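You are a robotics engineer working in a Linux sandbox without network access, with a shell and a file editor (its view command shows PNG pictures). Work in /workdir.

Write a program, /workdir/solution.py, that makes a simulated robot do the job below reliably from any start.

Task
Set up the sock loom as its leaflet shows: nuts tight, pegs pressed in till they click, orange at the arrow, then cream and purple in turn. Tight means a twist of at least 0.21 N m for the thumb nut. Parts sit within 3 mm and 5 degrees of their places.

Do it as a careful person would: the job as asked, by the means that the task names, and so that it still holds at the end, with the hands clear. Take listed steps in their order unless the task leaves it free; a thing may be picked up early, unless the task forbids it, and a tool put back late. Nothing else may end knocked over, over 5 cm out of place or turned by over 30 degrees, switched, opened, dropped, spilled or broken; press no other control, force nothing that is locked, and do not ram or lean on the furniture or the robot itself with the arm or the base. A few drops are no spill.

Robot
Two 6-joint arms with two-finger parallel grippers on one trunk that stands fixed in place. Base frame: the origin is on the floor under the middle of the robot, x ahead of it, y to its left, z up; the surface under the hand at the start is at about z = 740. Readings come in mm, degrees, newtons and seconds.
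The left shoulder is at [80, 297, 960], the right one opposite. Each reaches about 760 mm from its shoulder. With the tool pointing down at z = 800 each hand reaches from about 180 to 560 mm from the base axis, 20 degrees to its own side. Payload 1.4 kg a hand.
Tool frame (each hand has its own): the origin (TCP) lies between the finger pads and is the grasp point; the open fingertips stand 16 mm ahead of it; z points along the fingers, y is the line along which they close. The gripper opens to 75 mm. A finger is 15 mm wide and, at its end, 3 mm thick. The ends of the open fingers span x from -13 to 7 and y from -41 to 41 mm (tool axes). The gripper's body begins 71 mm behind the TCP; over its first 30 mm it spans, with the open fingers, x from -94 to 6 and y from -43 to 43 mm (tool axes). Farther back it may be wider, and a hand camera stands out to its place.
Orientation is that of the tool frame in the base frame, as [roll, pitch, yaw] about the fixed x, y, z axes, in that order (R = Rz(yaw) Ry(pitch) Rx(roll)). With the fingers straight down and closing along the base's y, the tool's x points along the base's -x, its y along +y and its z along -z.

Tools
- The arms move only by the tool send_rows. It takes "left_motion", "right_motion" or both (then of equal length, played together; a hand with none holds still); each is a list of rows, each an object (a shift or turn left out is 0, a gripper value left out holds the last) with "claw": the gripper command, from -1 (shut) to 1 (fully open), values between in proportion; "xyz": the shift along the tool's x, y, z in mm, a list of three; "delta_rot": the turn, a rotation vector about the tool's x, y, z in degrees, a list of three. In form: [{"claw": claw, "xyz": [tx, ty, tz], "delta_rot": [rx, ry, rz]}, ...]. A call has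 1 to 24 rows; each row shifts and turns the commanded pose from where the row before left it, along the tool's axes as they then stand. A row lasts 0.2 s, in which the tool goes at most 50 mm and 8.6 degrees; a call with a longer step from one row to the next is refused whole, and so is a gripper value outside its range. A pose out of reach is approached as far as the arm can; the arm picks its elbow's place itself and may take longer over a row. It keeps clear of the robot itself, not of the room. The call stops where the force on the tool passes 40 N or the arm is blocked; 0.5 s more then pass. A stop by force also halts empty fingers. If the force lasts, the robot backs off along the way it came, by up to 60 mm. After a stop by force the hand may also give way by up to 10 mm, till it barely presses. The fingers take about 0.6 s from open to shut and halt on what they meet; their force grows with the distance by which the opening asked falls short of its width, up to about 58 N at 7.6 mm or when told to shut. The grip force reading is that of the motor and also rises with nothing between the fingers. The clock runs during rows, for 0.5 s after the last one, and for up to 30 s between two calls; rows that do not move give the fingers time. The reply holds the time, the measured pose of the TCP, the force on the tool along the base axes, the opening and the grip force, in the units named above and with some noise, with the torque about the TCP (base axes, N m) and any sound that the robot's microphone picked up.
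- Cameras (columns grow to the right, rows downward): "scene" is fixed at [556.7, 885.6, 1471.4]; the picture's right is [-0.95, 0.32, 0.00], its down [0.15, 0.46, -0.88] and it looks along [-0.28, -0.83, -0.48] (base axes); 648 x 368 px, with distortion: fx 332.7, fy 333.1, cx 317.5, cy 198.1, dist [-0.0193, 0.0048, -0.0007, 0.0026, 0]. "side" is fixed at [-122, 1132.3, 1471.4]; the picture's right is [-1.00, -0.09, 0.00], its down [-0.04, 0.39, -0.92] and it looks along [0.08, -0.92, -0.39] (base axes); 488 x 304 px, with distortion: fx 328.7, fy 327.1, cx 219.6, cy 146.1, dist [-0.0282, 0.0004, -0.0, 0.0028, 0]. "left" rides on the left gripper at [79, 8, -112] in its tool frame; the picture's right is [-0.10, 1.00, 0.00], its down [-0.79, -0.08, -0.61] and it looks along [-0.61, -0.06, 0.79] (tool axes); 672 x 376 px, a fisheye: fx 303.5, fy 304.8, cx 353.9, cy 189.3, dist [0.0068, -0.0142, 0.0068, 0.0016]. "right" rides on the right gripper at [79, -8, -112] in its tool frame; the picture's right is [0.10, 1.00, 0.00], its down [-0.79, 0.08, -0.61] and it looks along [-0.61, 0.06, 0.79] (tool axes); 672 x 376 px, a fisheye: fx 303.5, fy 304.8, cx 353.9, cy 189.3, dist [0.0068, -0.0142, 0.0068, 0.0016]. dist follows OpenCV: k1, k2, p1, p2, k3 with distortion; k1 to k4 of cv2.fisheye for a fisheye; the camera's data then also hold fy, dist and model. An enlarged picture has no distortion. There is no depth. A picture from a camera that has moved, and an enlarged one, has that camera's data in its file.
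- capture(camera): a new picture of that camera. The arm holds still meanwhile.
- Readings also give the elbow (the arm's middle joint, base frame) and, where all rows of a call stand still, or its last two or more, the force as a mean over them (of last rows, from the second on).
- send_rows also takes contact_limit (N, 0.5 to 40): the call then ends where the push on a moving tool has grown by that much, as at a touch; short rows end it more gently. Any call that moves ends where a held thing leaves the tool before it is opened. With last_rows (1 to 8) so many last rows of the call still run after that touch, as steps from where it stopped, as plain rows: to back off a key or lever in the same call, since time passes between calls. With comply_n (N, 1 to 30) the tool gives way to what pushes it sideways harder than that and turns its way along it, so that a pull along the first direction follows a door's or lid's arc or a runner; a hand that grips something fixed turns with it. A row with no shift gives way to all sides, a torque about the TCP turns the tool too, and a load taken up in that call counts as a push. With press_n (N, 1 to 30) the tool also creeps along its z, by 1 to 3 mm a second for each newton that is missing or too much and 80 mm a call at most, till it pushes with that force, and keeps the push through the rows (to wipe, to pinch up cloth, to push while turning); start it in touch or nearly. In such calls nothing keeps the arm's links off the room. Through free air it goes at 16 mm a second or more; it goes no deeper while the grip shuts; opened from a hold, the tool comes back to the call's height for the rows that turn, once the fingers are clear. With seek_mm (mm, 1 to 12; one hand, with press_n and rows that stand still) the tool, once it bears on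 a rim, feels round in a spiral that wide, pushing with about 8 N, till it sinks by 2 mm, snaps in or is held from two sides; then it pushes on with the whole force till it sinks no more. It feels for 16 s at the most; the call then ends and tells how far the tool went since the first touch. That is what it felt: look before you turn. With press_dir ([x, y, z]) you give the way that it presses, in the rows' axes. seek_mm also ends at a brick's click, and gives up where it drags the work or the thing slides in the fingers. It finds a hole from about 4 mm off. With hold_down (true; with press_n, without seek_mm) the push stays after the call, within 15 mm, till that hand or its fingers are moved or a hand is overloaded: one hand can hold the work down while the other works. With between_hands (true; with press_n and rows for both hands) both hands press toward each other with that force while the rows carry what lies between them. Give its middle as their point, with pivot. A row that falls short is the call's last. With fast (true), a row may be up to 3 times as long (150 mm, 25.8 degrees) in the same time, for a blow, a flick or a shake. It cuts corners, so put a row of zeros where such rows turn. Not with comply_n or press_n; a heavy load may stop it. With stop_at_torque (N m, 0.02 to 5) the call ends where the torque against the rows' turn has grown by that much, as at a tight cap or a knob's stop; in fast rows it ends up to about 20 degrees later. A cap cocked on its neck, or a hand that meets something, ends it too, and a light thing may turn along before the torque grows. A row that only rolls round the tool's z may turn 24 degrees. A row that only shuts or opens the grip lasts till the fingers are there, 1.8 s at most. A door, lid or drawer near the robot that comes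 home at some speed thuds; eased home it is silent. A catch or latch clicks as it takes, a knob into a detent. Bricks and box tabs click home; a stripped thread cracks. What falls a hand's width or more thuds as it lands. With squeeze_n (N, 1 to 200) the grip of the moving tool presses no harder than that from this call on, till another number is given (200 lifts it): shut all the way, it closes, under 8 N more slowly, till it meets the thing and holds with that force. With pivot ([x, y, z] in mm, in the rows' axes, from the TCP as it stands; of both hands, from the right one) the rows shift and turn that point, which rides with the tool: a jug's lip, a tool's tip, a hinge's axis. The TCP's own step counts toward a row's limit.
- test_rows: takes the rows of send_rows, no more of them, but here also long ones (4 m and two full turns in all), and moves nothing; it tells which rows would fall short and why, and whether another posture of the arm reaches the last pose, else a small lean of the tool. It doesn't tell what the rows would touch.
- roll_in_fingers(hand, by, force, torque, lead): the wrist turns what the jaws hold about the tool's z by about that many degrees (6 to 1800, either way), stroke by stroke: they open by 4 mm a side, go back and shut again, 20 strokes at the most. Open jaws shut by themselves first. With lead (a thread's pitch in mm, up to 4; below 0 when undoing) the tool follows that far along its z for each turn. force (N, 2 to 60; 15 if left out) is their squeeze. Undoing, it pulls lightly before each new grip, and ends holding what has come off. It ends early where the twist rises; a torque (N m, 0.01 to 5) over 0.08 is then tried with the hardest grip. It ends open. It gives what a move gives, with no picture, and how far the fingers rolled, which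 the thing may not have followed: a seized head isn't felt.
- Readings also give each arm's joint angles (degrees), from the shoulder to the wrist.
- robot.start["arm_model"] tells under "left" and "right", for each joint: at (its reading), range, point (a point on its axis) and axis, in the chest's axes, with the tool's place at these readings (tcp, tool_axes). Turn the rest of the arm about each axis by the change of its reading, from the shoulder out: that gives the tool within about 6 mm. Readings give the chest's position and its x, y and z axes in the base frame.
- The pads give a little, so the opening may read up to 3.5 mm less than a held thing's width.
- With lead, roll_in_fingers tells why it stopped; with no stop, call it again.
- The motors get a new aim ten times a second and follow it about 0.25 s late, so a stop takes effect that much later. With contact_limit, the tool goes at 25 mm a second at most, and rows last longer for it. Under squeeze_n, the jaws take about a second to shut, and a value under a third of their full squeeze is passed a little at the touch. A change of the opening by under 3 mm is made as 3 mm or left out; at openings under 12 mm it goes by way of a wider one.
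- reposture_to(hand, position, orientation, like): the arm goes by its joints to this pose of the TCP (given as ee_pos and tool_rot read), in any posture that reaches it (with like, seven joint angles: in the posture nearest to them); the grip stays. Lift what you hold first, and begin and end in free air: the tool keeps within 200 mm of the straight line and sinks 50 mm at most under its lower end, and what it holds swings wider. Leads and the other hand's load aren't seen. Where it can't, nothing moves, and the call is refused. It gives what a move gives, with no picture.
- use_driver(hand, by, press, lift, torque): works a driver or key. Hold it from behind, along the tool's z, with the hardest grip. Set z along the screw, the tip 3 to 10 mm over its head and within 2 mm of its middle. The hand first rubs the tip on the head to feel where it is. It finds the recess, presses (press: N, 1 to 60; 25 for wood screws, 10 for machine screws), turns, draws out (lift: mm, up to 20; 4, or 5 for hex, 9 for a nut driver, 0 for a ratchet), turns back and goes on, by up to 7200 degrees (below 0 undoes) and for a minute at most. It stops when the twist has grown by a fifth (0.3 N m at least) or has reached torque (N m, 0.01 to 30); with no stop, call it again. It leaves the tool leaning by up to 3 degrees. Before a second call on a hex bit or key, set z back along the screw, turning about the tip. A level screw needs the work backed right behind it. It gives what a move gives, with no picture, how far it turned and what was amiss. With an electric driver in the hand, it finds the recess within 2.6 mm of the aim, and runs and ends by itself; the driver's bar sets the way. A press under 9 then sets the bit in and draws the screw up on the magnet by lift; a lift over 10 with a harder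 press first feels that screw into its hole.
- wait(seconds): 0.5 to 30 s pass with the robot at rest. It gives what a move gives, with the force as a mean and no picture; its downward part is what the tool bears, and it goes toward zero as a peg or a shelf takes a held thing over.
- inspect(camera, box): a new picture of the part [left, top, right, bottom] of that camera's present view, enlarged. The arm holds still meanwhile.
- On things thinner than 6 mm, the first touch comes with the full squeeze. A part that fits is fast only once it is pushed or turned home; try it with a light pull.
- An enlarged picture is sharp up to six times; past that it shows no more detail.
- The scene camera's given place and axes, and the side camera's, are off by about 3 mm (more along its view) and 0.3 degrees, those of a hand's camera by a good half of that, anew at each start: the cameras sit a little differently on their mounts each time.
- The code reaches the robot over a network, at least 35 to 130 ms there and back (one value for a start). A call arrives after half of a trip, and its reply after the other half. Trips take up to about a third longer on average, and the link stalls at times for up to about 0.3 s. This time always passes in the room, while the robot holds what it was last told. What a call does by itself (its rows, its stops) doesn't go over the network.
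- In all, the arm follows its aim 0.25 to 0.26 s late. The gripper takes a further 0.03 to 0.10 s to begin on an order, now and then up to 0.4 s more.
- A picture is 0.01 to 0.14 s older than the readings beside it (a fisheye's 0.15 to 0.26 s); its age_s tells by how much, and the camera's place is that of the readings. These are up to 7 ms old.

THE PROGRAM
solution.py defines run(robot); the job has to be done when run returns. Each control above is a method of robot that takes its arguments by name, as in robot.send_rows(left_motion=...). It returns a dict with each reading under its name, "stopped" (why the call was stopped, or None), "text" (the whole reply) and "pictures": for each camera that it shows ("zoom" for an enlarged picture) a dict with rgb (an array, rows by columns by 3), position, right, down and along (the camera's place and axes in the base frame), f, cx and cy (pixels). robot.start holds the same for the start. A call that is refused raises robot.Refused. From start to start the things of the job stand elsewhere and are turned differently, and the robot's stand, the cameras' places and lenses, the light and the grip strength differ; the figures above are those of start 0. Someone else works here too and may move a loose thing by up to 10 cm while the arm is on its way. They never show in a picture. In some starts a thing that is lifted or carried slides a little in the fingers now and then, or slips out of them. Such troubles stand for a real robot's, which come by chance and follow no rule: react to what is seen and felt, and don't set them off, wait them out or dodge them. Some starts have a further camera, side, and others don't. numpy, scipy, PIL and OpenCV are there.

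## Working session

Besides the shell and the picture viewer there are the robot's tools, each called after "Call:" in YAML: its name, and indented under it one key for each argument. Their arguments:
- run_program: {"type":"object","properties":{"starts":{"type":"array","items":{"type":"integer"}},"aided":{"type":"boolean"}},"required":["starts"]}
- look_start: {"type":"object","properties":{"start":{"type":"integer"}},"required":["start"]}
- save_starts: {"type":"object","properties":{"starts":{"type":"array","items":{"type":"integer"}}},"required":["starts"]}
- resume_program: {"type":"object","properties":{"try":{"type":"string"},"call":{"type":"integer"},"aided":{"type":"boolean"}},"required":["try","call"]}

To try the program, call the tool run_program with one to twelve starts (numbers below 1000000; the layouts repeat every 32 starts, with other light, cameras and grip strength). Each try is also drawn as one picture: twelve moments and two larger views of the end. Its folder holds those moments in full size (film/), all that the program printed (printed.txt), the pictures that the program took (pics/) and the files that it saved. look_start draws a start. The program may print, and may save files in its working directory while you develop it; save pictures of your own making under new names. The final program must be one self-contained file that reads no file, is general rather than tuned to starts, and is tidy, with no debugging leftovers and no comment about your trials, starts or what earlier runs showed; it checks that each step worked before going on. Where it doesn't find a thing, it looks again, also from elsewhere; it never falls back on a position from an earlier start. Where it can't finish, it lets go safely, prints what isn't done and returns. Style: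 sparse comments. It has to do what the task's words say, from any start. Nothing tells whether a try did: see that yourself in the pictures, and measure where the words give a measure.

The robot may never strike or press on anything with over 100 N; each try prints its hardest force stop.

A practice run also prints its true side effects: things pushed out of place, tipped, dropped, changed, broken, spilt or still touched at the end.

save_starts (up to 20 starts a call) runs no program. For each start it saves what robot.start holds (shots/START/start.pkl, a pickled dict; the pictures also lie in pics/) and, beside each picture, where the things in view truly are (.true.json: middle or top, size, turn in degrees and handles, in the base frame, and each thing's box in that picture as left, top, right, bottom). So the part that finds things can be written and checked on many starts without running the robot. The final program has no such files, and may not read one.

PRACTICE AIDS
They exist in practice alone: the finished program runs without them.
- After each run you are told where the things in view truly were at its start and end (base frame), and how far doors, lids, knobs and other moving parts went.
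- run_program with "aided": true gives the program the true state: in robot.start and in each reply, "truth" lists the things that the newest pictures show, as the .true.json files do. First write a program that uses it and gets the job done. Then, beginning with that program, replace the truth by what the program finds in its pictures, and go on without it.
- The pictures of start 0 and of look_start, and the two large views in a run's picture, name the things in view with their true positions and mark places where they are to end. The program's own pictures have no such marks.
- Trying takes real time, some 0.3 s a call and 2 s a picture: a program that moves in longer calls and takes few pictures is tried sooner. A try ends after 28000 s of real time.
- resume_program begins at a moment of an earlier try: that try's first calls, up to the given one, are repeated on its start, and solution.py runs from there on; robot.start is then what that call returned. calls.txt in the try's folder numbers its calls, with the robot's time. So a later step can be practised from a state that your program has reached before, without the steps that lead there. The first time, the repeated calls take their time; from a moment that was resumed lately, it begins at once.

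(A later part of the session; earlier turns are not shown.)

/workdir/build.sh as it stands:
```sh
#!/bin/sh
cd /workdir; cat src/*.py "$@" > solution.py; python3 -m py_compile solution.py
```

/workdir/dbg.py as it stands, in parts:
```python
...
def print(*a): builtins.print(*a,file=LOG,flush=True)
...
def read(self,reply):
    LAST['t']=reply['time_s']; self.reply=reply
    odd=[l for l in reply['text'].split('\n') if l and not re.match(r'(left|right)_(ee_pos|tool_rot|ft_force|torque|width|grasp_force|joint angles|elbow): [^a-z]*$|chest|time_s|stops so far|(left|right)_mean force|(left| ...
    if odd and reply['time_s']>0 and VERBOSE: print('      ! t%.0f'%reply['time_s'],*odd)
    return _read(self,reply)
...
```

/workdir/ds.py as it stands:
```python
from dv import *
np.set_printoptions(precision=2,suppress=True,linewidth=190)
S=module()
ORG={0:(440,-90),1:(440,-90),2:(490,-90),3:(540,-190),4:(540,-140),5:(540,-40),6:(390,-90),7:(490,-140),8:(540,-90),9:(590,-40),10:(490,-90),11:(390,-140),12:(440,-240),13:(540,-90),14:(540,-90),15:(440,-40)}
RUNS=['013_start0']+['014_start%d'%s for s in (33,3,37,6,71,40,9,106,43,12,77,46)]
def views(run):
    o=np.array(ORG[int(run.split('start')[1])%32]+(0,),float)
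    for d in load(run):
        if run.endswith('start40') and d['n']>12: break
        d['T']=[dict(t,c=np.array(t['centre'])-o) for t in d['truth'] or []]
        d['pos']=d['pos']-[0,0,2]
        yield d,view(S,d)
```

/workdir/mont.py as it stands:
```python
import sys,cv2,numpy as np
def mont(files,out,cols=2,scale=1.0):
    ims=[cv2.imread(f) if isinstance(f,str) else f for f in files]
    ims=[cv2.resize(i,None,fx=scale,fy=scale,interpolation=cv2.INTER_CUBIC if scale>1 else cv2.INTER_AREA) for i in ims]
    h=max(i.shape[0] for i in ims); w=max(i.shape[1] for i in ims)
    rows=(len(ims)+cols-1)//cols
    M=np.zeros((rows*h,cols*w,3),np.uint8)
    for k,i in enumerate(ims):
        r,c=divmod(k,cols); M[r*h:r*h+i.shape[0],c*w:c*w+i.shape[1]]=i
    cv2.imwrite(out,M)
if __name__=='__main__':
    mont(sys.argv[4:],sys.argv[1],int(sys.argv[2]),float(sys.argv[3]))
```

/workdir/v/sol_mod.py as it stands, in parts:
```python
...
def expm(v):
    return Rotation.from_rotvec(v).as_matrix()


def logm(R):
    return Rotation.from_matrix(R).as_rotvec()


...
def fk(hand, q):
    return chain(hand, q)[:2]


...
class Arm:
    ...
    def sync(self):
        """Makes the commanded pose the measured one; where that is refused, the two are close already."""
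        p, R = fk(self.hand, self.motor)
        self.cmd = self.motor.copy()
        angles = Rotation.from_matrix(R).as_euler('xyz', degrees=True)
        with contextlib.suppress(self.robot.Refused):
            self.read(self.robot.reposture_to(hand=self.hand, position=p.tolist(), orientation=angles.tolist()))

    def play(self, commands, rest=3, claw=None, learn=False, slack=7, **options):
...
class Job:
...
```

```bash
cd /workdir && cat x11.py && ls runs/027_start0 && cat runs/027_start0/log.txt | head -60 && cat lg.py
```

```text
def run(robot):
    job=Job(robot); a=job.arms[1]; a.sync()
    def rows(r,n):
        for _ in range(n): rep=robot.send_rows(right_motion=[r]*24)
        a.cmd=None; a.read(rep); return a.motor.copy(),np.array(rep['right_ee_pos'])
    np.set_printoptions(precision=2)
    print('start',a.motor)
    print('roll 4.8',*rows({'delta_rot':[0,0,0.2]},1))
    print('roll .04x48=1.92',*rows({'delta_rot':[0,0,0.04]},2))
    print('roll .014x48=.67',*rows({'delta_rot':[0,0,0.014]},2))
    print('roll .14x24=3.36',*rows({'delta_rot':[0,0,0.14]},1))
    print('y 24',*rows({'xyz':[0,1,0]},1))
    print('y .04x72=2.9',*rows({'xyz':[0,0.04,0]},3))
    print('y .14x48=6.7',*rows({'xyz':[0,0.14,0]},2))
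    a.sync()
    A=np.array([10.,20,85,60,90,0]);B=np.array([-20.,35,60,40,70,50]);C=np.array([0.,0,110,65,110,-60])
    for k in range(8):
        a.play([B,C,A]); r=a.reply
        print('loop',k,a.cmd-a.motor,r['right_ft_force'],r['right_torque'],'t',r['time_s'])
        if k in(0,7):
            a.play([A],rest=3); print('   later',a.cmd-a.motor)
    print(r['text'])
    p,R=fk('right',A); r=robot.reposture_to(hand='right',position=p.tolist(),orientation=Rotation.from_matrix(R).as_euler('xyz',degrees=True).tolist()); a.read(r)
    print('resynced',a.cmd-a.motor,r['right_ft_force'],r['right_torque'],r['time_s'])
    a.play([B,C,A]); print('loop',a.cmd-a.motor)
    for k in range(6):
        a.play([A+[0,3,-2,2,1,1],A+[2,-2,1,-3,-1,2],A+[-1,-3,-4,-3,-3,-3],A]*4); print('small',k,a.cmd-a.motor)
    print(robot.test_rows(right_motion=[{'xyz':[0,0,10]}])['text'])
calls.txt
film
film.png
log.txt
pics
printed.txt
solution.py
start [-14.8    7.71 100.85  72.76  90.12 -13.9 ]
roll 4.8 [-15.08   7.69 100.85  72.76  90.14 -10.68] [ 306.9 -375.4  961.4]
roll .04x48=1.92 [-15.37   7.76 100.71  72.82  90.11  -9.17] [ 307.  -375.5  961.6]
roll .014x48=.67 [-15.51   7.7  100.77  72.73  90.08  -8.6 ] [ 307.  -375.6  961.6]
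roll .14x24=3.36 [-15.89   7.74 100.72  72.73  90.12  -5.79] [ 307.  -375.3  961.6]
y 24 [-12.29   7.63 100.82  72.75  90.03  -1.39] [ 311.3 -355.9  961.7]
y .04x72=2.9 [-12.15   7.62 100.86  72.72  90.03  -1.25] [ 311.4 -355.2  961.6]
y .14x48=6.7 [-11.44   7.63 100.85  72.72  90.01  -0.54] [ 312.2 -351.5  961.6]
loop 0 [ 0.28  0.96 -0.93 -0.92 -0.66  0.95] [-4.9, -1.5, -1.6] [-0.05, 0.04, 0.02] t 76.2
   later [ 0.25  0.91 -0.83 -0.96 -0.69  0.83]
loop 1 [ 0.32  0.83 -0.91 -0.81 -0.7   0.8 ] [-5.5, -2.0, -2.1] [-0.06, 0.06, 0.04] t 87.1
loop 2 [ 0.02  0.76 -0.58 -0.87 -0.97  0.5 ] [-4.7, -1.8, -0.3] [-0.06, 0.03, 0.09] t 96.5
loop 3 [ 0.19  0.86 -0.95 -0.69 -0.83  0.67] [-6.1, -1.9, -2.6] [-0.06, 0.01, 0.02] t 106.0
loop 4 [ 0.15  0.73 -0.85 -0.76 -0.97  0.92] [-4.1, -1.7, -1.2] [-0.08, 0.06, 0.04] t 115.4
loop 5 [ 0.14  0.79 -0.91 -0.77 -0.79  0.82] [-6.5, -1.2, -2.4] [-0.04, 0.06, 0.05] t 124.9
loop 6 [ 0.17  0.79 -1.02 -0.76 -1.01  0.74] [-5.4, -2.3, -1.7] [-0.1, 0.05, 0.03] t 134.3
loop 7 [ 0.08  0.59 -0.62 -0.95 -0.84  0.66] [-6.4, -1.8, -2.1] [-0.09, 0.05, 0.06] t 143.8
   later [ 0.05  0.63 -0.66 -0.86 -0.86  0.54]
time_s: 143.8
left_ee_pos: [303.8, 251.0, 1029.4]
left_tool_rot: [-179.1, 0.2, 179.6]
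left_ft_force: [-0.7, 0.6, 1.1]
left_mean force: [-0.11, 0.05, 0.05]
left_torque: [0.0, 0.0, 0.03]
left_width: 75.0
left_grasp_force: 0.0
left_joint angles: [9.2, 4.9, 0.0, 88.2, 86.6, 89.1, 8.9]
left_elbow: [102.0, 293.1, 1222.8]
right_ee_pos: [430.3, -238.2, 959.6]
right_tool_rot: [-179.0, 14.0, -169.4]
right_ft_force: [-6.4, -1.8, -2.1]
right_mean force: [-6.04, -1.59, -2.13]
right_torque: [-0.09, 0.05, 0.06]
right_width: 75.0
right_grasp_force: 0.0
right_joint angles: [9.9, 19.4, 0.0, 85.7, 60.9, 90.8, -0.6]
right_elbow: [166.1, -281.0, 1209.0]
right joints allow a turn about the tool's z of: [120.0, -120.0]
chest position: [0.0, -0.0, 960.0]
chest axes: [[1.0, 0.0, 0.0], [0.0, 1.0, 0.0], [0.0, 0.0, 1.0]]
resynced [ 0.13  0.62 -0.6  -0.91 -0.75  0.61] [-3.5, -1.7, -1.4] [-0.08, 0.03, 0.06] 146.1
loop [ 0.35  1.02 -1.25 -0.56 -0.87  0.92]
small 0 [0.08 0.8  0.73 0.56 0.8  0.65]
small 1 [0.02 0.6  1.3  0.59 0.78 0.87]
small 2 [-0.16  1.06  0.61  1.11  0.66  0.8 ]
small 3 [-0.21  1.15  0.5   1.35  0.68  0.85]
small 4 [-0.2   1.28 -0.09  1.51  0.57  0.86]
small 5 [-0.29  1.22  0.36  1.42  0.43  0.39]
every row is in reach
import sys,re
# compact log: lg.py RUN [from_t] [to_t]
L=open('/workdir/runs/%s/log.txt'%sys.argv[1]).read().split('\n'); a=float(sys.argv[2]) if len(sys.argv)>2 else 0; b=float(sys.argv[3]) if len(sys.argv)>3 else 1e9
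t=0; out=[]
for l in L:
    m=re.match(r't(\d+) ',l)
    if m: t=int(m.group(1))
    if not a<=t<=b: continue
    l=re.sub(r'\s+',' ',l.strip()).replace('[ ','[')
    m=re.match(r'measure (\S+) p \[(.*?)\]( b (\S+) side (\S+))? (v\d+)',l)
    if m: out[-1]+=' m%s%s'%(m.group(1)[1:],'(%s,%s)%s'%(m.group(4).split('.')[0],m.group(5).split('.')[0],m.group(6)) if m.group(3) else m.group(6)); continue
    if l.startswith('! t') and 'snap' in l: continue
    if l.startswith('wall') or l.startswith('got') or l.startswith('recover') or l.startswith('laid') or l.startswith('on stud'): out[-1]+=' | '+l; continue
    if out and out[-1].startswith(l[:30]) and l.startswith('Trouble'): out[-1]+='+'; continue
    out.append(l.replace('the commanded pose is now the measured one',''))
print('\n'.join(out))
```

```bash
cd /workdir && head -c 1500 runs/027_start0/calls.txt; cat > x12.py <<'EOF'
def run(robot):
    job=Job(robot); a=job.arms[1]; a.sync()
    def rows(r,n):
        for _ in range(n): rep=robot.send_rows(right_motion=[r]*24)
        a.cmd=None; a.read(rep); return a.motor.copy(),np.array(rep['right_ee_pos'])
    np.set_printoptions(precision=2)
    print('y 24',*rows({'xyz':[0,1,0]},1))
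    print('y .04x96=3.8',*rows({'xyz':[0,0.04,0]},4))
    print('y .06x96=5.8',*rows({'xyz':[0,0.06,0]},4))
    print('y .14x96=13.4',*rows({'xyz':[0,0.14,0]},4))
    print('y .16x96=15.4',*rows({'xyz':[0,0.16,0]},4))
    a.sync()
    A=np.array([10.,20,85,60,90,0])
    a.play([A])
    for mode in (1,0):
        a.sync()
        state=list(fk('right',a.cmd))
        def rounded(P,R):
            if len(P)==9 and TRIAL[0]: return plain(P,R)
            out=[]
            for p,r in zip(P[1:],R[1:]):
                s=np.round(state[1].T@(p-state[0]),1); t=np.round(logm(state[1].T@r),4)
                state[0]=state[0]+state[1]@s; state[1]=state[1]@expm(t)
                out.append({'xyz':s.tolist(),'delta_rot':np.degrees(t).tolist()})
            return out
        for k in range(8):
            path=[a.cmd]+[A+[0,3,-2,2,1,1],A+[2,-2,1,-3,-1,2],A+[-1,-3,-4,-3,-3,-3],A]*4
            fine=np.vstack([path[0]]+[np.linspace(x,y,3)[1:] for x,y in zip(path,path[1:])]+[A]*3)
            R_=(rounded if mode else to_rows)(*fk('right',fine))
            for i in range(0,len(R_),24): r=robot.send_rows(right_motion=R_[i:i+24])
            a.cmd=A; a.read(r); print('mode',mode,k,a.cmd-a.motor)
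EOF
./build.sh dbg.py x12.py
```

```text
1 0.8 s reposture_to
2 6.2 s send_rows
3 11.7 s send_rows
4 17.3 s send_rows
5 22.7 s send_rows
6 28.1 s send_rows
7 33.5 s send_rows
8 39.0 s send_rows
9 44.4 s send_rows
10 49.8 s send_rows
11 55.2 s send_rows
12 60.7 s send_rows
13 66.1 s send_rows
14 66.9 s reposture_to
15 72.4 s send_rows
16 76.2 s send_rows
17 77.6 s send_rows
18 83.0 s send_rows
19 87.1 s send_rows
20 92.5 s send_rows
21 96.5 s send_rows
22 102.0 s send_rows
23 106.0 s send_rows
24 111.4 s send_rows
25 115.4 s send_rows
26 120.8 s send_rows
27 124.9 s send_rows
28 130.3 s send_rows
29 134.3 s send_rows
30 139.8 s send_rows
31 143.8 s send_rows
32 145.2 s send_rows
33 146.1 s reposture_to
34 151.9 s send_rows
35 155.9 s send_rows
36 161.3 s send_rows
37 162.5 s send_rows
38 168.0 s send_rows
39 169.2 s send_rows
40 174.6 s send_rows
41 175.8 s send_rows
42 181.3 s send_rows
43 182.5 s send_rows
44 188.0 s send_rows
45 189.3 s send_rows
46 194.7 s send_rows
47 195.9 s send_rows
48 196.1 s test_rows
```

Call:
run_program:
  starts: [0]

```text
start 0: the program ran to its end; ended at 230 s after 54 calls; force stops 0; side effects: none; picture: runs/028_start0/film.png
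truly, at the start (base frame, mm): loom bridge middle [257.0, 87.0, 757.0], turned 77.0 degrees; loom bridge middle [305.0, -237.0, 757.0], turned -90.0 degrees; thumb nut middle [315.0, -50.0, 758.0], turned -90.0 degrees; thumb nut middle [299.0, -102.0, 758.0], turned 110.0 degrees; loom peg middle [375.0, 328.0, 754.0], turned 88.0 degrees; loom peg middle [421.0, -482.0, 758.0], turned 11.0 degrees; loom peg middle [309.0, 139.0, 758.0], turned -177.0 degrees; loom peg middle [290.0, -312.0, 758.0], turned 176.0 degrees; loom peg middle [340.0, 268.0, 758.0], turned 76.0 degrees; loom peg middle [310.0, -447.0, 758.0], turned -99.0 degrees; loom peg middle [352.0, 151.0, 758.0], turned 109.0 degrees; loom peg middle [338.0, -336.0, 758.0], turned -95.0 degrees; loom peg middle [431.0, 185.0, 779.0], turned -90.0 degrees; loom peg middle [431.0, -365.0, 779.0], turned -90.0 degrees; loom peg middle [459.0, 291.0, 758.0], turned 96.0 degrees; loom peg middle [460.0, -458.0, 758.0], turned 142.0 degrees
truly, at the end (base frame, mm): loom bridge middle [257.0, 87.0, 757.0], turned 77.0 degrees; loom bridge middle [305.0, -237.0, 757.0], turned -90.0 degrees; thumb nut middle [315.0, -50.0, 758.0], turned -90.0 degrees; thumb nut middle [299.0, -102.0, 758.0], turned 110.0 degrees; loom peg middle [375.0, 328.0, 754.0], turned 88.0 degrees; loom peg middle [421.0, -482.0, 758.0], turned 11.0 degrees; loom peg middle [309.0, 139.0, 758.0], turned -177.0 degrees; loom peg middle [290.0, -312.0, 758.0], turned 176.0 degrees; loom peg middle [340.0, 268.0, 758.0], turned 76.0 degrees; loom peg middle [310.0, -447.0, 758.0], turned -99.0 degrees; loom peg middle [352.0, 151.0, 758.0], turned 109.0 degrees; loom peg middle [338.0, -336.0, 758.0], turned -95.0 degrees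; loom peg middle [431.0, 185.0, 779.0], turned -90.0 degrees; loom peg middle [431.0, -365.0, 779.0], turned -90.0 degrees; loom peg middle [459.0, 291.0, 758.0], turned 96.0 degrees; loom peg middle [460.0, -458.0, 758.0], turned 142.0 degrees
```

```bash
cd /workdir && cat runs/028_start0/log.txt
```

```text
y 24 [-10.86   7.49 101.    72.82  90.04 -10.36] [ 310.9 -356.3  961.7]
y .04x96=3.8 [-10.57   7.39 101.34  72.78  90.07 -10.16] [ 309.8 -354.7  960.9]
y .06x96=5.8 [ -9.04   7.1  101.76  72.77  89.94  -8.53] [ 309.4 -346.1  960.6]
y .14x96=13.4 [ -7.25   7.02 102.    72.8   89.91  -6.75] [ 309.5 -336.7  960.1]
y .16x96=15.4 [ -3.52   6.74 102.36  72.81  89.9   -3.02] [ 309.6 -317.4  960. ]
mode 1 0 [0.18 1.   0.16 0.83 0.96 0.84]
mode 1 1 [0.18 1.08 0.66 0.44 0.95 1.13]
mode 1 2 [0.08 1.12 1.01 0.65 0.93 1.03]
mode 1 3 [0.12 1.05 0.68 0.86 1.01 0.98]
mode 1 4 [0.23 1.14 0.95 0.79 1.29 0.88]
mode 1 5 [0.2  0.96 0.78 0.65 1.07 0.86]
mode 1 6 [0.07 1.05 0.66 0.88 1.06 0.83]
mode 1 7 [0.2  1.11 0.48 1.1  1.14 1.05]
mode 0 0 [-0.19  1.12  0.6   0.87  0.56  0.49]
mode 0 1 [-0.01  1.32  0.56  1.11  0.84  0.75]
mode 0 2 [-0.07  0.92  0.73  1.04  0.71  0.98]
mode 0 3 [-0.11  1.23  0.29  1.18  0.48  0.56]
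mode 0 4 [-0.18  1.21  0.31  1.17  0.49  0.59]
mode 0 5 [-0.3   0.87  1.17  0.75  0.61  0.95]
mode 0 6 [-0.4   0.99  1.03  0.97  0.58  0.86]
mode 0 7 [-0.35  0.76  0.98  1.06  0.46  0.81]
```

```bash
cd /workdir
for r in 0 12; do echo == $r; grep -c . runs/026_start$r/log.txt; grep -E "^t[0-9]+ (survey|tighten|review)|END|on stud|tight " runs/026_start$r/log.txt | cut -c1-110; done; python3 lg.py 026_start5 | grep -n -m3 -B12 -A14 "Trouble" | cut -c1-230 | head -70
```

```text
== 0
254
t67 survey {'brown': 1, 'brass': 2, 'orange': 0, 'purple': 0, 'cream': 8, None: 8} v16
t103 survey {'brown': 2, 'brass': 2, 'orange': 1, 'purple': 7, 'cream': 8, None: 0} v23
   on stud yaw 91 lean 10 side 1 t153
   on stud yaw -91 lean 10 side -1 t210
   on stud yaw -89 lean 25 side 1 t251
t251 tighten [  0. 173. 785.]
   tight left yaw 77 lean -0 side 0 40 [0.07, 0.05, 0.12, 0.05, 0.08, 0.04, 0.08, 0.08, 0.07, 0.05, 0.05, 0.08
   on stud yaw -59 lean 10 side 0 t555
t555 tighten [   0. -173.  785.]
   tight right yaw 95 lean 0 side 1 45 [0.12, 0.06, 0.1, 0.13, 0.09, 0.09, 0.09, 0.25, 0.29, 0.19, 0.33, 0.35,
t2529 review v209
END t2536 open {'brown': 0, 'brass': 0, 'orange': 0, 'purple': 0, 'cream': 0} tight 2 fails 4 cpu 167 MB 267
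== 12
290
t66 survey {'brown': 1, 'brass': 1, 'orange': 0, 'purple': 0, 'cream': 7, None: 8} v16
t109 survey {'brown': 2, 'brass': 2, 'orange': 1, 'purple': 6, 'cream': 7, None: 0} v23
   on stud yaw -89 lean 7 side -0 t161
   on stud yaw 89 lean 7 side 0 t246
   on stud yaw -90 lean 9 side -0 t348
t348 tighten [   0. -173.  785.]
   tight right yaw 77 lean 0 side 1 44 [0.08, 0.08, 0.09, 0.04, 0.07, 0.11, 0.09, 0.1, 0.26, 0.17, 0.31, 0.36,
   on stud yaw 30 lean 9 side 0 t685
t685 tighten [  0. 173. 785.]
   tight right yaw 125 lean 0 side 0 44 [0.09, 0.02, 0.05, 0.03, 0.09, 0.07, 0.06, 0.08, 0.32, 0.23, 0.3, 0.37
t2669 survey {'brown': 0, 'brass': 0, 'orange': 0, 'purple': 0, 'cream': 2, None: 0} v210
t3146 review v252
END t3151 open {'brown': 0, 'brass': 0, 'orange': 0, 'purple': 0, 'cream': 0} tight 2 fails 3 cpu 241 MB 287
1-t66 survey {'brown': 1, 'brass': 2, 'orange': 0, 'purple': 0, 'cream': 8, None: 8} v16
2-t109 survey {'brown': 2, 'brass': 2, 'orange': 1, 'purple': 7, 'cream': 8, None: 0} v25
3-t109 PICK right brown [-134.8 -148.5 756.9] h90 e1 s0.84 yaw 90 lean 21 side -1 open 60 tw 0 cost 1.0 v25 | got w 42.6 p [-7.4 -0.3 8.6] m.97v26 m.96v28 | on stud yaw 90 lean 20 side 1 t161
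4-t161 PICK left brown [-160.1 114.7 756.7] h12 e-0 s0.66 yaw 12 lean 35 side 1 open 60 tw 0 cost 2.5 v29 | got w 42.6 p [-6.9 0.7 12. ] m.94v30 m.93v32 m.90v34 m.93v36 m.92v38
5:Trouble: the bridge does not go onto the stud | recover t296 [0.8 187.3 801.9] w 42.6 v39 | laid yaw -41 lean 35 side -0 [-148.7 181. 808.1]
6-t324 PICK left brown [-129.6 163.2 756.2] h-40 e-0 s0.91 yaw -40 lean 35 side 0 open 51 tw 0 cost 2.5 v41 | got w 42.6 p [-6.5 0.4 12. ] m.96v42 m.95v44 m.94v46 m.94v48 m.94v50 | on stud yaw -91 lean 35 side 2 t448
7-t448 PICK left brass [-122.6 39.7 759. ] h0 e0 s0.88 yaw -105 lean 25 side 0 open 45 tw 0 cost 0.4 v51 | got w 26.8 p [-0.8 0.8 4.7] m.95v52 m.97v54 | on stud yaw -15 lean 24 side 0 t492
8-t492 tighten [0. 173. 785.]
9-tight left yaw 90 lean 10 side 1 40 [0.11, 0.11, 0.12, 0.09, 0.1, 0.12, 0.08, 0.08, 0.06, 0.09, 0.08, 0.14, 0.48, 0.58]
10-t744 PICK right brass [-123.3 -41. 758.9] h0 e0 s0.95 yaw -60 lean 20 side 0 open 45 tw 0 cost 0.2 v56 | got w 27.2 p [-0.8 1.2 4.5] m.95v57 m.95v59 | on stud yaw -0 lean 19 side 0 t807
11-t807 tighten [0. -173. 785.]
12-tight right yaw 119 lean 5 side 1 40 [0.08, 0.09, 0.07, 0.05, 0.07, 0.06, 0.06, 0.08, 0.09, 0.07, 0.08, 0.13, 0.41, 0.58]
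13-t1049 CARRY left orange [-92.8 361.7 757.9] h147 e-1 s0.65 yaw 57 lean 25 side 1 open 59 tw 0 cost 4.8 v61 | got w 51.1 p [4.6 -20.2 11.4] b -117.8 side 89.1 | laid yaw -40 lean 19 side -1 [-135.2 138.5 803.6]
14-t1096 PICK left orange [-134. 140.4 757.6] h48 e-1 s0.42 yaw -132 lean -11 side -0 open 27 tw 0 cost 7.8 head v64
15:Trouble: the fingers do not get down | recover t1114 [-149.7 129.8 770.1] w 27.2 v65
16-t1128 PICK left orange [-139. 143.7 758.2] h46 e-2 s0.51 yaw 46 lean 32 side 0 open 27 tw 0 cost 9.5 head v68 | got w 13.3 p [0.9 -1.8 12.5] b -59.6 side 0.1
17-swipe to 25.0 from -60 | wall [-151.3 287.7 809.4] yaw 0 lean -15 side 0 gain 67 n 15 m.98(7,-1)v70
18-swipe to 25.0 from 7 | wall [-175.1 286.1 810.7] yaw 0 lean 25 side 0 gain 18 n 5 m.99(25,-2)v72 m.83(21,-2)v74 m.88(-25,2)v75
19-swipe to 25.0 from -26 | wall [-49.8 124.6 821.1] yaw 0 lean 15 side 0 gain 51 n 12 m.92(17,-3)v77 m.88(19,-2)v79 m.89(23,-3)v80
20-enter [-33. 90.1] yaw -29 q2 68 [0. 0.] seen [1.3 -0.1 -2.7] IN
21-press F 16 depth -10.0 SNAP ()
22-t1237 PICK left purple STAND [25. 320. 779.] h-180 e90 s0.81 yaw -30 lean 30 side 0 open 23 tw 0 cost 3.5 head v81 | got w 13.9 p [-0.4 -0.1 9.4] b 30.1 side 0.1 m.93(27,0)v83 m.84(28,1)v84
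23-enter [-32.8 30.2] yaw -35 q2 69 [0. 0.] seen [1.9 -0.4 -2.9] IN
24-press F 12 depth -10.1 SNAP ()
25-t1282 PICK left purple [-106.8 237.2 757.8] h148 e-1 s0.55 yaw -32 lean -1 side -0 open 27 tw 0 cost 11.0 head v85 | got w 13.3 p [-1.5 0. 10.2] b 89.8 side 0.1
26-swipe to 35.0 from 90 | wall [-85.7 269.6 804.6] yaw -90 lean 50 side 0 gain -55 n 12 m.97(33,3)v87 m.96(32,3)v89 m.82(31,3)v90
27-enter [33.1 90.1] yaw -26 q2 69 [0. 0.] seen [3. -0.2 -3.3] IN
28-press F 16 depth -10.2 SNAP ()
29-t1354 PICK left purple [-30. 238.8 757.7] h7 e-1 s0.50 yaw 7 lean 31 side 0 open 20 tw 0 cost 15.0 head v91 | got w 13.3 p [0.8 0.2 12.3] b -60.0 side -0.0
--
31-swipe to 35.0 from 5 | wall [-69.6 349.7 810.3] yaw -90 lean 35 side 0 gain 30 n 7 m.96(29,8)v95 m.90(26,8)v97 m.75(29,8)v98
32-enter [-32.9 -29.9] yaw -39 q2 47 [0. 0.] seen [1.3 4.2 -0.9] miss m.88(26,8)v100 m.74(29,7)v101
33-enter [-32.9 -29.9] yaw -39 q2 46 [-0.4 -1.5] seen [1.2 -0.3 -2.2] IN
34-press F 12 depth -9.9 SNAP ()
35-t1459 CARRY left purple [37. 235.5 757.7] h153 e-1 s0.61 yaw -27 lean 24 side -0 open 19 tw 0 cost 1.1 v102 | got w 10.3 p [-20.9 -0.6 21.5] b 115.2 side 0.2 | laid yaw -80 lean 25 side -0 [-128.5 10. 803. ]
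36-t1497 PICK right purple [-128.3 3.3 757.8] h100 e-1 s0.78 yaw -80 lean -11 side -0 open 27 tw 0 cost 7.1 head v105 | got w 13.3 p [-1.8 -1. 11.9] b 80.0 side -0.0
37-swipe to 15.0 from 80 | wall [-39.2 -61.2 814.8] yaw 0 lean 35 side 0 gain -65 n 15 m.97(3,-6)v107
38-swipe to 15.0 from 4 | wall [-62.6 -62.5 818.3] yaw 0 lean 20 side 0 gain 11 n 4 m.96(11,-7)v109 m.97(11,-7)v111 m.83(9,-7)v112
39-enter [-33. -90.] yaw 21 q2 73 [0. 0.] seen [1.9 0.2 -4.6] IN
40-press F 12 depth -9.7 SNAP ()
41-t1588 CARRY left purple [-124.3 357.6 757.4] h155 e0 s0.66 yaw -25 lean 25 side 0 open 19 tw 0 cost 0.5 v113 | got w 10.3 p [-20.5 -0.1 21.2] b 114.6 side -0.3 | laid yaw -60 lean 25 side 0 [-155.5 63. 801.9]
42-t1625 PICK right purple [-151.3 55.4 757.7] h120 e-1 s0.78 yaw -60 lean -11 side -0 open 27 tw 0 cost 8.8 head v116
43:Trouble: the fingers do not get down | recover t1649 [-144.6 35.1 768.6] w 27.0 v117
44-t1667 PICK right purple [-152.2 54.9 758. ] h120 e-2 s0.79 yaw 120 lean 32 side 0 open 27 tw 0 cost 10.5 head v121 | got w 13.5 p [1.4 -0.2 12.3] b -60.2 side -0.3
45-swipe to 25.0 from -60 | wall [-45.8 -269.6 809. ] yaw -90 lean -15 side 0 gain 67 n 15 m.91(-18,-3)v123
46-swipe to 25.0 from -19 | wall [-46.9 -254.7 810.7] yaw -90 lean 15 side 0 gain 44 n 10 m.99(23,-5)v125 m.91(20,-5)v127 m.84(22,-5)v128
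47-enter [32.9 -90. ] yaw 19 q2 61 [0. 0.] seen [-1.7 0.7 -1.6] miss m.93(20,-5)v130 m.84(22,-6)v131
48-enter [33. -90.] yaw 19 q2 61 [0.5 -0.4] seen [1.5 -0.1 -2.8] IN
49-press F 16 depth -10.5 SNAP ()
50-t1780 CARRY left purple [86.5 216.2 757.9] h-153 e-1 s0.80 yaw 27 lean 44 side -0 open 26 tw 0 cost 2.7 v132 | got w 10.3 p [-14.2 0.2 27. ] b 134.8 side 0.3 | laid yaw -80 lean 44 side -0 [-107.3 -70.6 798.5]
51-t1826 PICK right purple [-103.3 -81.9 759.8] h100 e-0 s0.80 yaw -80 lean -10 side -0 open 27 tw 0 cost 9.5 head v135 | got w 13.3 p [0.6 0.2 11.8] b 80.0 side -0.9
52-swipe to 30.0 from 80 | wall [-35.8 -62.4 816. ] yaw 0 lean 45 side 0 gain -50 n 12 m.97(29,-7)v137 m.94(27,-7)v139 m.84(29,-7)v140
53-enter [32.9 -30. ] yaw 24 q2 65 [0. 0.] seen [0.7 -2.8 -1.2] miss m.92(27,-7)v142 m.86(28,-8)v143
54-enter [32.9 -30. ] yaw 25 q2 64 [-0.2 1.4] seen [2.6 0.4 -3.7] IN
55-press F 16 depth -10.6 SNAP ()
56-t1916 CARRY left purple [-24.9 15.3 778.1] h121 e-36 s0.48 yaw -59 lean 29 side -0 open 26 tw 0 cost 6.9 v144 | got w 11.0 p [-7.9 -1.4 29.6] b 155.0 side 1.8 | laid yaw -80 lean 66 side 1 [-100.6 -44.5 829.8]
57-t1964 PICK right purple [-100.8 -55.9 800.8] h98 e1 s0.48 yaw -82 lean -9 side 0 open 27 tw 0 cost 11.1 head v147
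```

```bash
cd /workdir && cat dv.py && cat > ph.py <<'EOF'
import sys,pickle,numpy as np
np.set_printoptions(precision=1,suppress=True)
def load(f):
    out=[]
    with open(f,'rb') as fh:
        while True:
            try: out.append(pickle.load(fh))
            except EOFError: return out
for run in sys.argv[1:]:
    seen=set(); print(run)
    for n,things in load('runs/%s/after.pkl'%run):
        for k,c,p,R,s in things:
            if k=='peg' and 0.15<abs(R[2,2])<0.8 or k=='peg' and abs(p[0])<60 and abs(p[1])<215 and abs(R[2,2])<0.8:
                key=tuple(p.round(1))
                if key not in seen: seen.add(key); print(' ',n,c,p,'e%.0f'%np.degrees(np.arcsin(R[2,2])),'s%.2f'%s)
EOF
python3 ph.py 026_start5 026_start6 026_start10 026_start0 026_start12 | awk '{print}' | head -120
```

```text
import sys,pickle,glob,cv2,numpy as np
from mont import mont
import importlib.util
def module():
    src=''.join(open(f).read() for f in sorted(glob.glob('/workdir/src/*.py')))
    open('/workdir/v/sol_mod.py','w').write(src); sys.path.insert(0,'/workdir/v'); import sol_mod; return sol_mod
def load(run):
    V=[];f=open(f'/workdir/runs/{run}/views.pkl','rb')
    while True:
        try: V.append(pickle.load(f))
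        except EOFError: break
    F=sorted(glob.glob(f'/workdir/runs/{run}/pics/*zoom*.png'),key=lambda s:int(s.split('/')[-1].split('_')[0]))
    W={d['n']:d for d in V}; V=[]
    for n,name in enumerate(F): V.append(dict(W[n] if n in W else V[-1],file=name,n=n))
    try:
        f=open(f'/workdir/runs/{run}/extra.pkl','rb')
        while True:
            n,T=pickle.load(f); V[n].setdefault('extra',[]).extend(T)
    except (EOFError,FileNotFoundError): pass
    try:
        f=open(f'/workdir/runs/{run}/after.pkl','rb')
        while True:
            n,T=pickle.load(f); V[n]['things']=T
    except (EOFError,FileNotFoundError): pass
    for d in V:
        if d.get('held'):
            k,c,p,R,s=d['held'];P,Q=d['tool'];d['things']=d['things']+[(k,c,P+Q@p,Q@R,s)]
    return V
def view(S,d):
    d=dict(d);d['rgb']=cv2.imread(d['file'])[...,::-1]
    v=S.View(d,d.get('mount') or S.camera_mount(d['hand']),d['opening']);v.pos,v.axes=d['pos'],d['axes'];v.raw=d['rgb'][...,::-1].copy();return v
def draw(S,v,im,things,col=(0,255,0)):
    for k,c,p,R,s in things:
        for part in S.SHAPES[k]:
            uv=v.project(S.place(p,R,part))
            if np.abs(uv).max()<3000: cv2.polylines(im,[cv2.convexHull((uv*8).astype(np.int32))],True,col,1,cv2.LINE_AA,3)
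if __name__=='__main__':
    S=module();V=load(sys.argv[1]);ims=[]
    for i in sys.argv[4:]:
        d=V[int(i.rstrip('te'))];v=view(S,d);im=v.raw
        if i.endswith('t'): draw(S,v,im,d['things']+d.get('extra',[]))
        if i.endswith('e'): draw(S,v,im,d.get('extra',[]))
        if d.get('mask'): im[v.free<.5]//=2
        im=im[::-1,::-1].copy();cv2.putText(im,'%s %s'%(i,d['tag']),(10,30),0,1,(0,0,255),2);ims.append(im)
    mont(ims,'/workdir/v/a.png',int(sys.argv[2]),float(sys.argv[3]))
026_start5
  8 cream [  49.4 -401.1  760.2] e25 s0.77
  9 cream [  48.6 -401.1  760.3] e25 s0.89
  11 cream [  48.4 -402.1  757.5] e18 s0.63
  64 orange [-148.5  125.8  760.8] e16 s0.73
  76 orange [-50.6 126.2 757.4] e-2 s0.51
  119 purple [-16.8   1.6 766.4] e-36 s0.48
  149 cream [  49.8 -406.5  757.6] e18 s0.53
  152 purple [ -30.3 -176.9  765.8] e-19 s0.54
  154 purple [ -92.2 -117.6  757.8] e-23 s0.49
  154 orange [-56.1  29.4 758.3] e-1 s0.43
  155 purple [-94.    6.5 757.8] e-28 s0.44
  155 purple [ -29.6 -177.2  765.5] e-2 s0.38
  160 purple [ -29.6 -177.7  765.8] e-18 s0.50
  161 purple [ -27.  -180.6  765.5] e-3 s0.40
  164 purple [-148.4  -88.5  757.8] e-22 s0.52
  164 purple [-159.6 -162.   757.8] e-9 s0.47
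  169 purple [-24.8 -94.5 777.5] e22 s0.43
  170 purple [ -15.9 -154.   765.9] e-24 s0.49
  170 purple [-80.3   6.4 757.8] e-17 s0.43
  177 purple [ -37.9 -186.2  765.7] e-20 s0.50
  180 cream [  49.8 -406.3  757.5] e17 s0.54
  181 purple [-159.9 -153.   757.8] e-11 s0.45
  184 cream [  49.3 -406.3  757.5] e18 s0.61
  190 orange [-101.6   76.9  757.8] e-9 s0.43
  191 purple [-51.7 -83.9 769.5] e-22 s0.43
  203 purple [-158.5  -91.9  757.9] e-35 s0.83
  205 purple [-158.1  -91.   765.5] e19 s0.66
  207 purple [-155.5  -87.8  768.8] e23 s0.63
  221 purple [-183.2 -198.1  757.5] e14 s0.50
  222 purple [-212.     3.2  746.5] e-17 s0.57
026_start6
  16 purple [-18.7 279.3 781.4] e20 s0.77
  57 purple [-74.9 271.9 769.5] e15 s0.54
  60 purple [-72.1 274.3 776.7] e30 s0.56
  69 purple [-72.9 268.8 769.6] e12 s0.35
  120 purple [-43.6 268.2 769.8] e-9 s0.61
  127 purple [-71.8 274.1 783.2] e45 s0.51
026_start10
  69 orange [-127.7   51.7  762. ] e19 s0.73
  253 cream [ 76.8  67.  757.9] e-37 s0.85
  254 cream [ 77.2  66.8 757.8] e-36 s0.85
  255 cream [ 76.8  66.3 757.5] e-37 s0.85
  258 cream [ 77.7  66.7 758.9] e-35 s0.92
  324 purple [-33.6 -27.5 780. ] e8 s0.43
026_start0
  16 orange [-77.2 432.1 746.4] e-20 s0.89
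  17 orange [-77.9 431.6 746.5] e-21 s0.65
  18 orange [-77.7 431.9 746.5] e-21 s0.84
  42 orange [-77.8 431.8 746.3] e-19 s0.75
  43 orange [-75.4 433.7 746.4] e-21 s0.85
  44 orange [-75.2 434.2 746.4] e-19 s0.72
  115 purple [-75.8 258.7 769.6] e15 s0.53
  116 purple [-75.6 256.6 769.6] e18 s0.56
026_start12
  16 purple [  7.9 200.  765.4] e14 s0.78
  18 purple [  7.3 200.5 765.5] e12 s0.74
  20 purple [  6.8 200.6 765.5] e13 s0.85
  21 purple [  7.7 200.7 765.5] e13 s0.67
  50 orange [-66.4 336.7 769.6] e17 s0.56
  53 orange [-64.2 340.1 769.4] e20 s0.64
  54 orange [-64.6 340.3 769.4] e21 s0.67
  54 purple [ 19.5 212.3 757.5] e-1 s0.64
  55 orange [-63.7 340.1 770.3] e24 s0.71
  56 orange [-63.6 340.2 770.8] e22 s0.83
  77 purple [ 20.  212.1 757.6] e-0 s0.73
  235 cream [ 76.9   0.1 758.2] e-37 s0.77
  236 cream [ 76.6   1.3 757.9] e-38 s0.88
  237 cream [ 77.1   0.5 757.5] e-37 s0.79
  238 cream [ 76.8   0.6 757.5] e-37 s0.87
  240 cream [ 76.6   0.1 757.8] e-38 s0.86
  241 cream [ 77.3   0.6 757.6] e-36 s0.72
```

```bash
cd /workdir && python3 dv.py 026_start5 2 0.6 119t 144t 120t 121t
```

```text
(no output)
```

View /workdir/v/a.png

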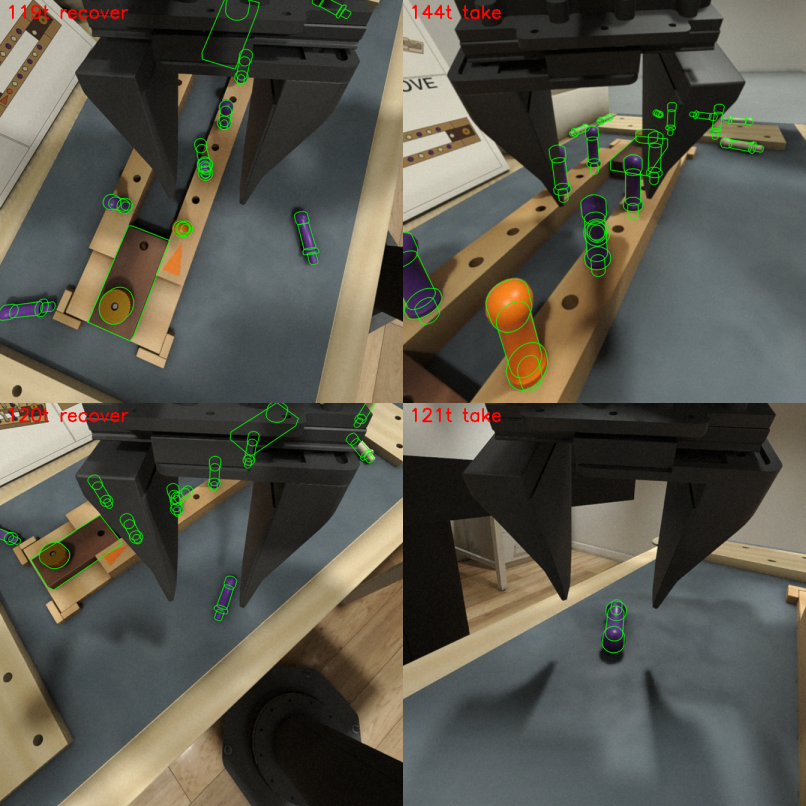

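```bash
cd /workdir && cat t1.py t4.py t5.py truth.py; python3 - <<'EOF'
import json,glob
for f in sorted(glob.glob('/workdir/shots/6/pics/*.true.json')):
    d=json.load(open(f)); print(f,len(d) if isinstance(d,list) else d.keys())
    L=d if isinstance(d,list) else d['things']
    print(L[0]); print(L[-1])
EOF
```

```text
from ds import *
import time
class Fake:
    start=None
class A(S.Arm):
    def __init__(s,hand,things,o):
        s.hand=hand;s.things=things;s.errors=np.zeros(len(S.ERROR_SD));s.errors[S.ORIGIN]=S.LOOM_GUESS-np.array(o+(0,));s.slop=np.zeros(6);s.q=S.PARK;s.opening=30;s.held=None
def job(o):
    j=S.Job.__new__(S.Job);j.things=[];j.arms=[A(h,j.things,o) for h in S.SIDE];j.arm=j.arms[0];j.rng=np.random.default_rng(0);j.failed=[];j.relays=0;return j
if __name__=='__main__':
  print(len(S.WALLS))
  for o in ((440,-90),(590,-40),(440,-240),(390,-140),(540,-190)):
    j=job(o);print(o)
    for a in j.arms:
        t=time.time();c=S.insertions(a,S.PEG_HOLES,S.PEG_PAD,S.PEG_LEANS)[0];print(a.hand,c.min(1).round(0),S.PEG_LEANS[c.argmin(1)],'%.1f'%(time.time()-t))
        print('   strokes',[(round(r[0],1),r[1] is not None and len(r[1])) for r in [S.strokes(a,s+S.UP) for s in S.STUDS]])
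        for b,goal in ((-70,15),(100,15),(-80,35),(0,35)):
            a.held=S.Thing('peg','cream',S.PEG_PAD,S.rot('y',b)@np.diag([1,-1,-1.]));t=time.time()
            p,R,out,gain=S.plan_swipe(a,goal);print('   swipe',b,goal,p[-1].round(0),out[:2],'gain',gain,len(p),'%.1f'%(time.time()-t),end=';')
        print()
from t1 import *
for o in ((440,-90),(590,-40),(590,-240),(440,-240),(390,-40),(540,-190)):
    j=job(o); C=[]
    for k,h in enumerate(S.PEG_HOLES):
        j.things[:]=[S.peg_in(x,'cream') for i,x in enumerate(S.PEG_HOLES) if i!=k]
        c=np.array([S.insertions(a,[h],S.PEG_PAD,S.PEG_LEANS)[0][0] for a in j.arms]); a,l=np.unravel_index(c.argmin(),c.shape)
        C.append('%s%.0f:%.0f'%('LR'[a],S.PEG_LEANS[l],c.min()))
    j.things[:]=[]
    print(o,*C,'| strokes',[max(round(S.strokes(a,s+S.UP)[0]) for a in j.arms) for s in S.STUDS])
from t1 import *
for o in ((590,-40),(590,-240),(540,-190),(540,-90),(590,-140)):
    j=job(o); j.things[:]=[]
    for s in S.STUDS:
        a=max(j.arms,key=lambda a:S.strokes(a,s+S.UP)[0]); m,R,pad=S.strokes(a,s+S.UP)
        q=a.joints(s-4*S.UP-R@pad,R)
        print(o,s[1],a.hand,round(m,1),len(R),'lean',np.degrees(np.arccos(-R[0,2,2])).round(),'q2',q[:,2].round().astype(int))
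import json,glob,pickle,numpy as np
def things(s):
    out={}
    for f in glob.glob(f'shots/{s}/pics/*.true.json'):
        for t in json.load(open(f))['things']:
            out[(t['name'],tuple(t['centre']))]=t
    return sorted(out.values(),key=lambda t:(t['name'],t['centre'][1]))
if __name__=='__main__':
  for s in range(16):
    T=things(s); d=pickle.load(open(f'shots/{s}/start.pkl','rb'))
    print(s,list(d['pictures']),d['left_ee_pos'],d['right_ee_pos'],d['chest position'])
    print('  B',[(*map(int,t['centre']),int(t['yaw']),t['tilt']) for t in T if 'bridge' in t['name']],'N',[(*map(int,t['centre']),t['tilt']) for t in T if 'nut' in t['name']])
    print('  P',' '.join('%d,%d,%d/%d/%d'%(*t['centre'],t['yaw'],t['tilt']) for t in T if 'peg' in t['name']))
/workdir/shots/6/pics/000_left.true.json dict_keys(['time_s', 'things'])
{'name': 'loom bridge', 'centre': [255.0, 62.0, 757.0], 'size': [92.0, 43.0, 12.0], 'yaw': -90.0, 'tilt': 0, 'foot_top_z': [751.0, 763.0], 'box': [121, 49, 187, 102]}
{'name': 'loom peg', 'centre': [430.0, -483.0, 758.0], 'size': [15.0, 15.0, 52.0], 'yaw': -112.0, 'tilt': 90, 'foot_top_z': [749.0, 767.0], 'box': [46, 200, 55, 216]}
/workdir/shots/6/pics/000_right.true.json dict_keys(['time_s', 'things'])
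{'name': 'loom bridge', 'centre': [255.0, 62.0, 757.0], 'size': [92.0, 43.0, 12.0], 'yaw': -90.0, 'tilt': 0, 'foot_top_z': [751.0, 763.0], 'box': [603, 94, 651, 141]}
{'name': 'loom peg', 'centre': [430.0, -483.0, 758.0], 'size': [15.0, 15.0, 52.0], 'yaw': -112.0, 'tilt': 90, 'foot_top_z': [749.0, 767.0], 'box': [235, 146, 256, 182]}
/workdir/shots/6/pics/000_scene.true.json dict_keys(['time_s', 'things'])
{'name': 'loom bridge', 'centre': [255.0, 62.0, 757.0], 'size': [92.0, 43.0, 12.0], 'yaw': -90.0, 'tilt': 0, 'foot_top_z': [751.0, 763.0], 'box': [318, 260, 339, 282]}
{'name': 'loom peg', 'centre': [430.0, -483.0, 758.0], 'size': [15.0, 15.0, 52.0], 'yaw': -112.0, 'tilt': 90, 'foot_top_z': [749.0, 767.0], 'box': [237, 206, 248, 209]}
/workdir/shots/6/pics/000_side.true.json dict_keys(['time_s', 'things'])
{'name': 'loom bridge', 'centre': [255.0, 62.0, 757.0], 'size': [92.0, 43.0, 12.0], 'yaw': -90.0, 'tilt': 0, 'foot_top_z': [751.0, 763.0], 'box': [89, 207, 96, 213]}
{'name': 'loom peg', 'centre': [430.0, -483.0, 758.0], 'size': [15.0, 15.0, 52.0], 'yaw': -112.0, 'tilt': 90, 'foot_top_z': [749.0, 767.0]}
```

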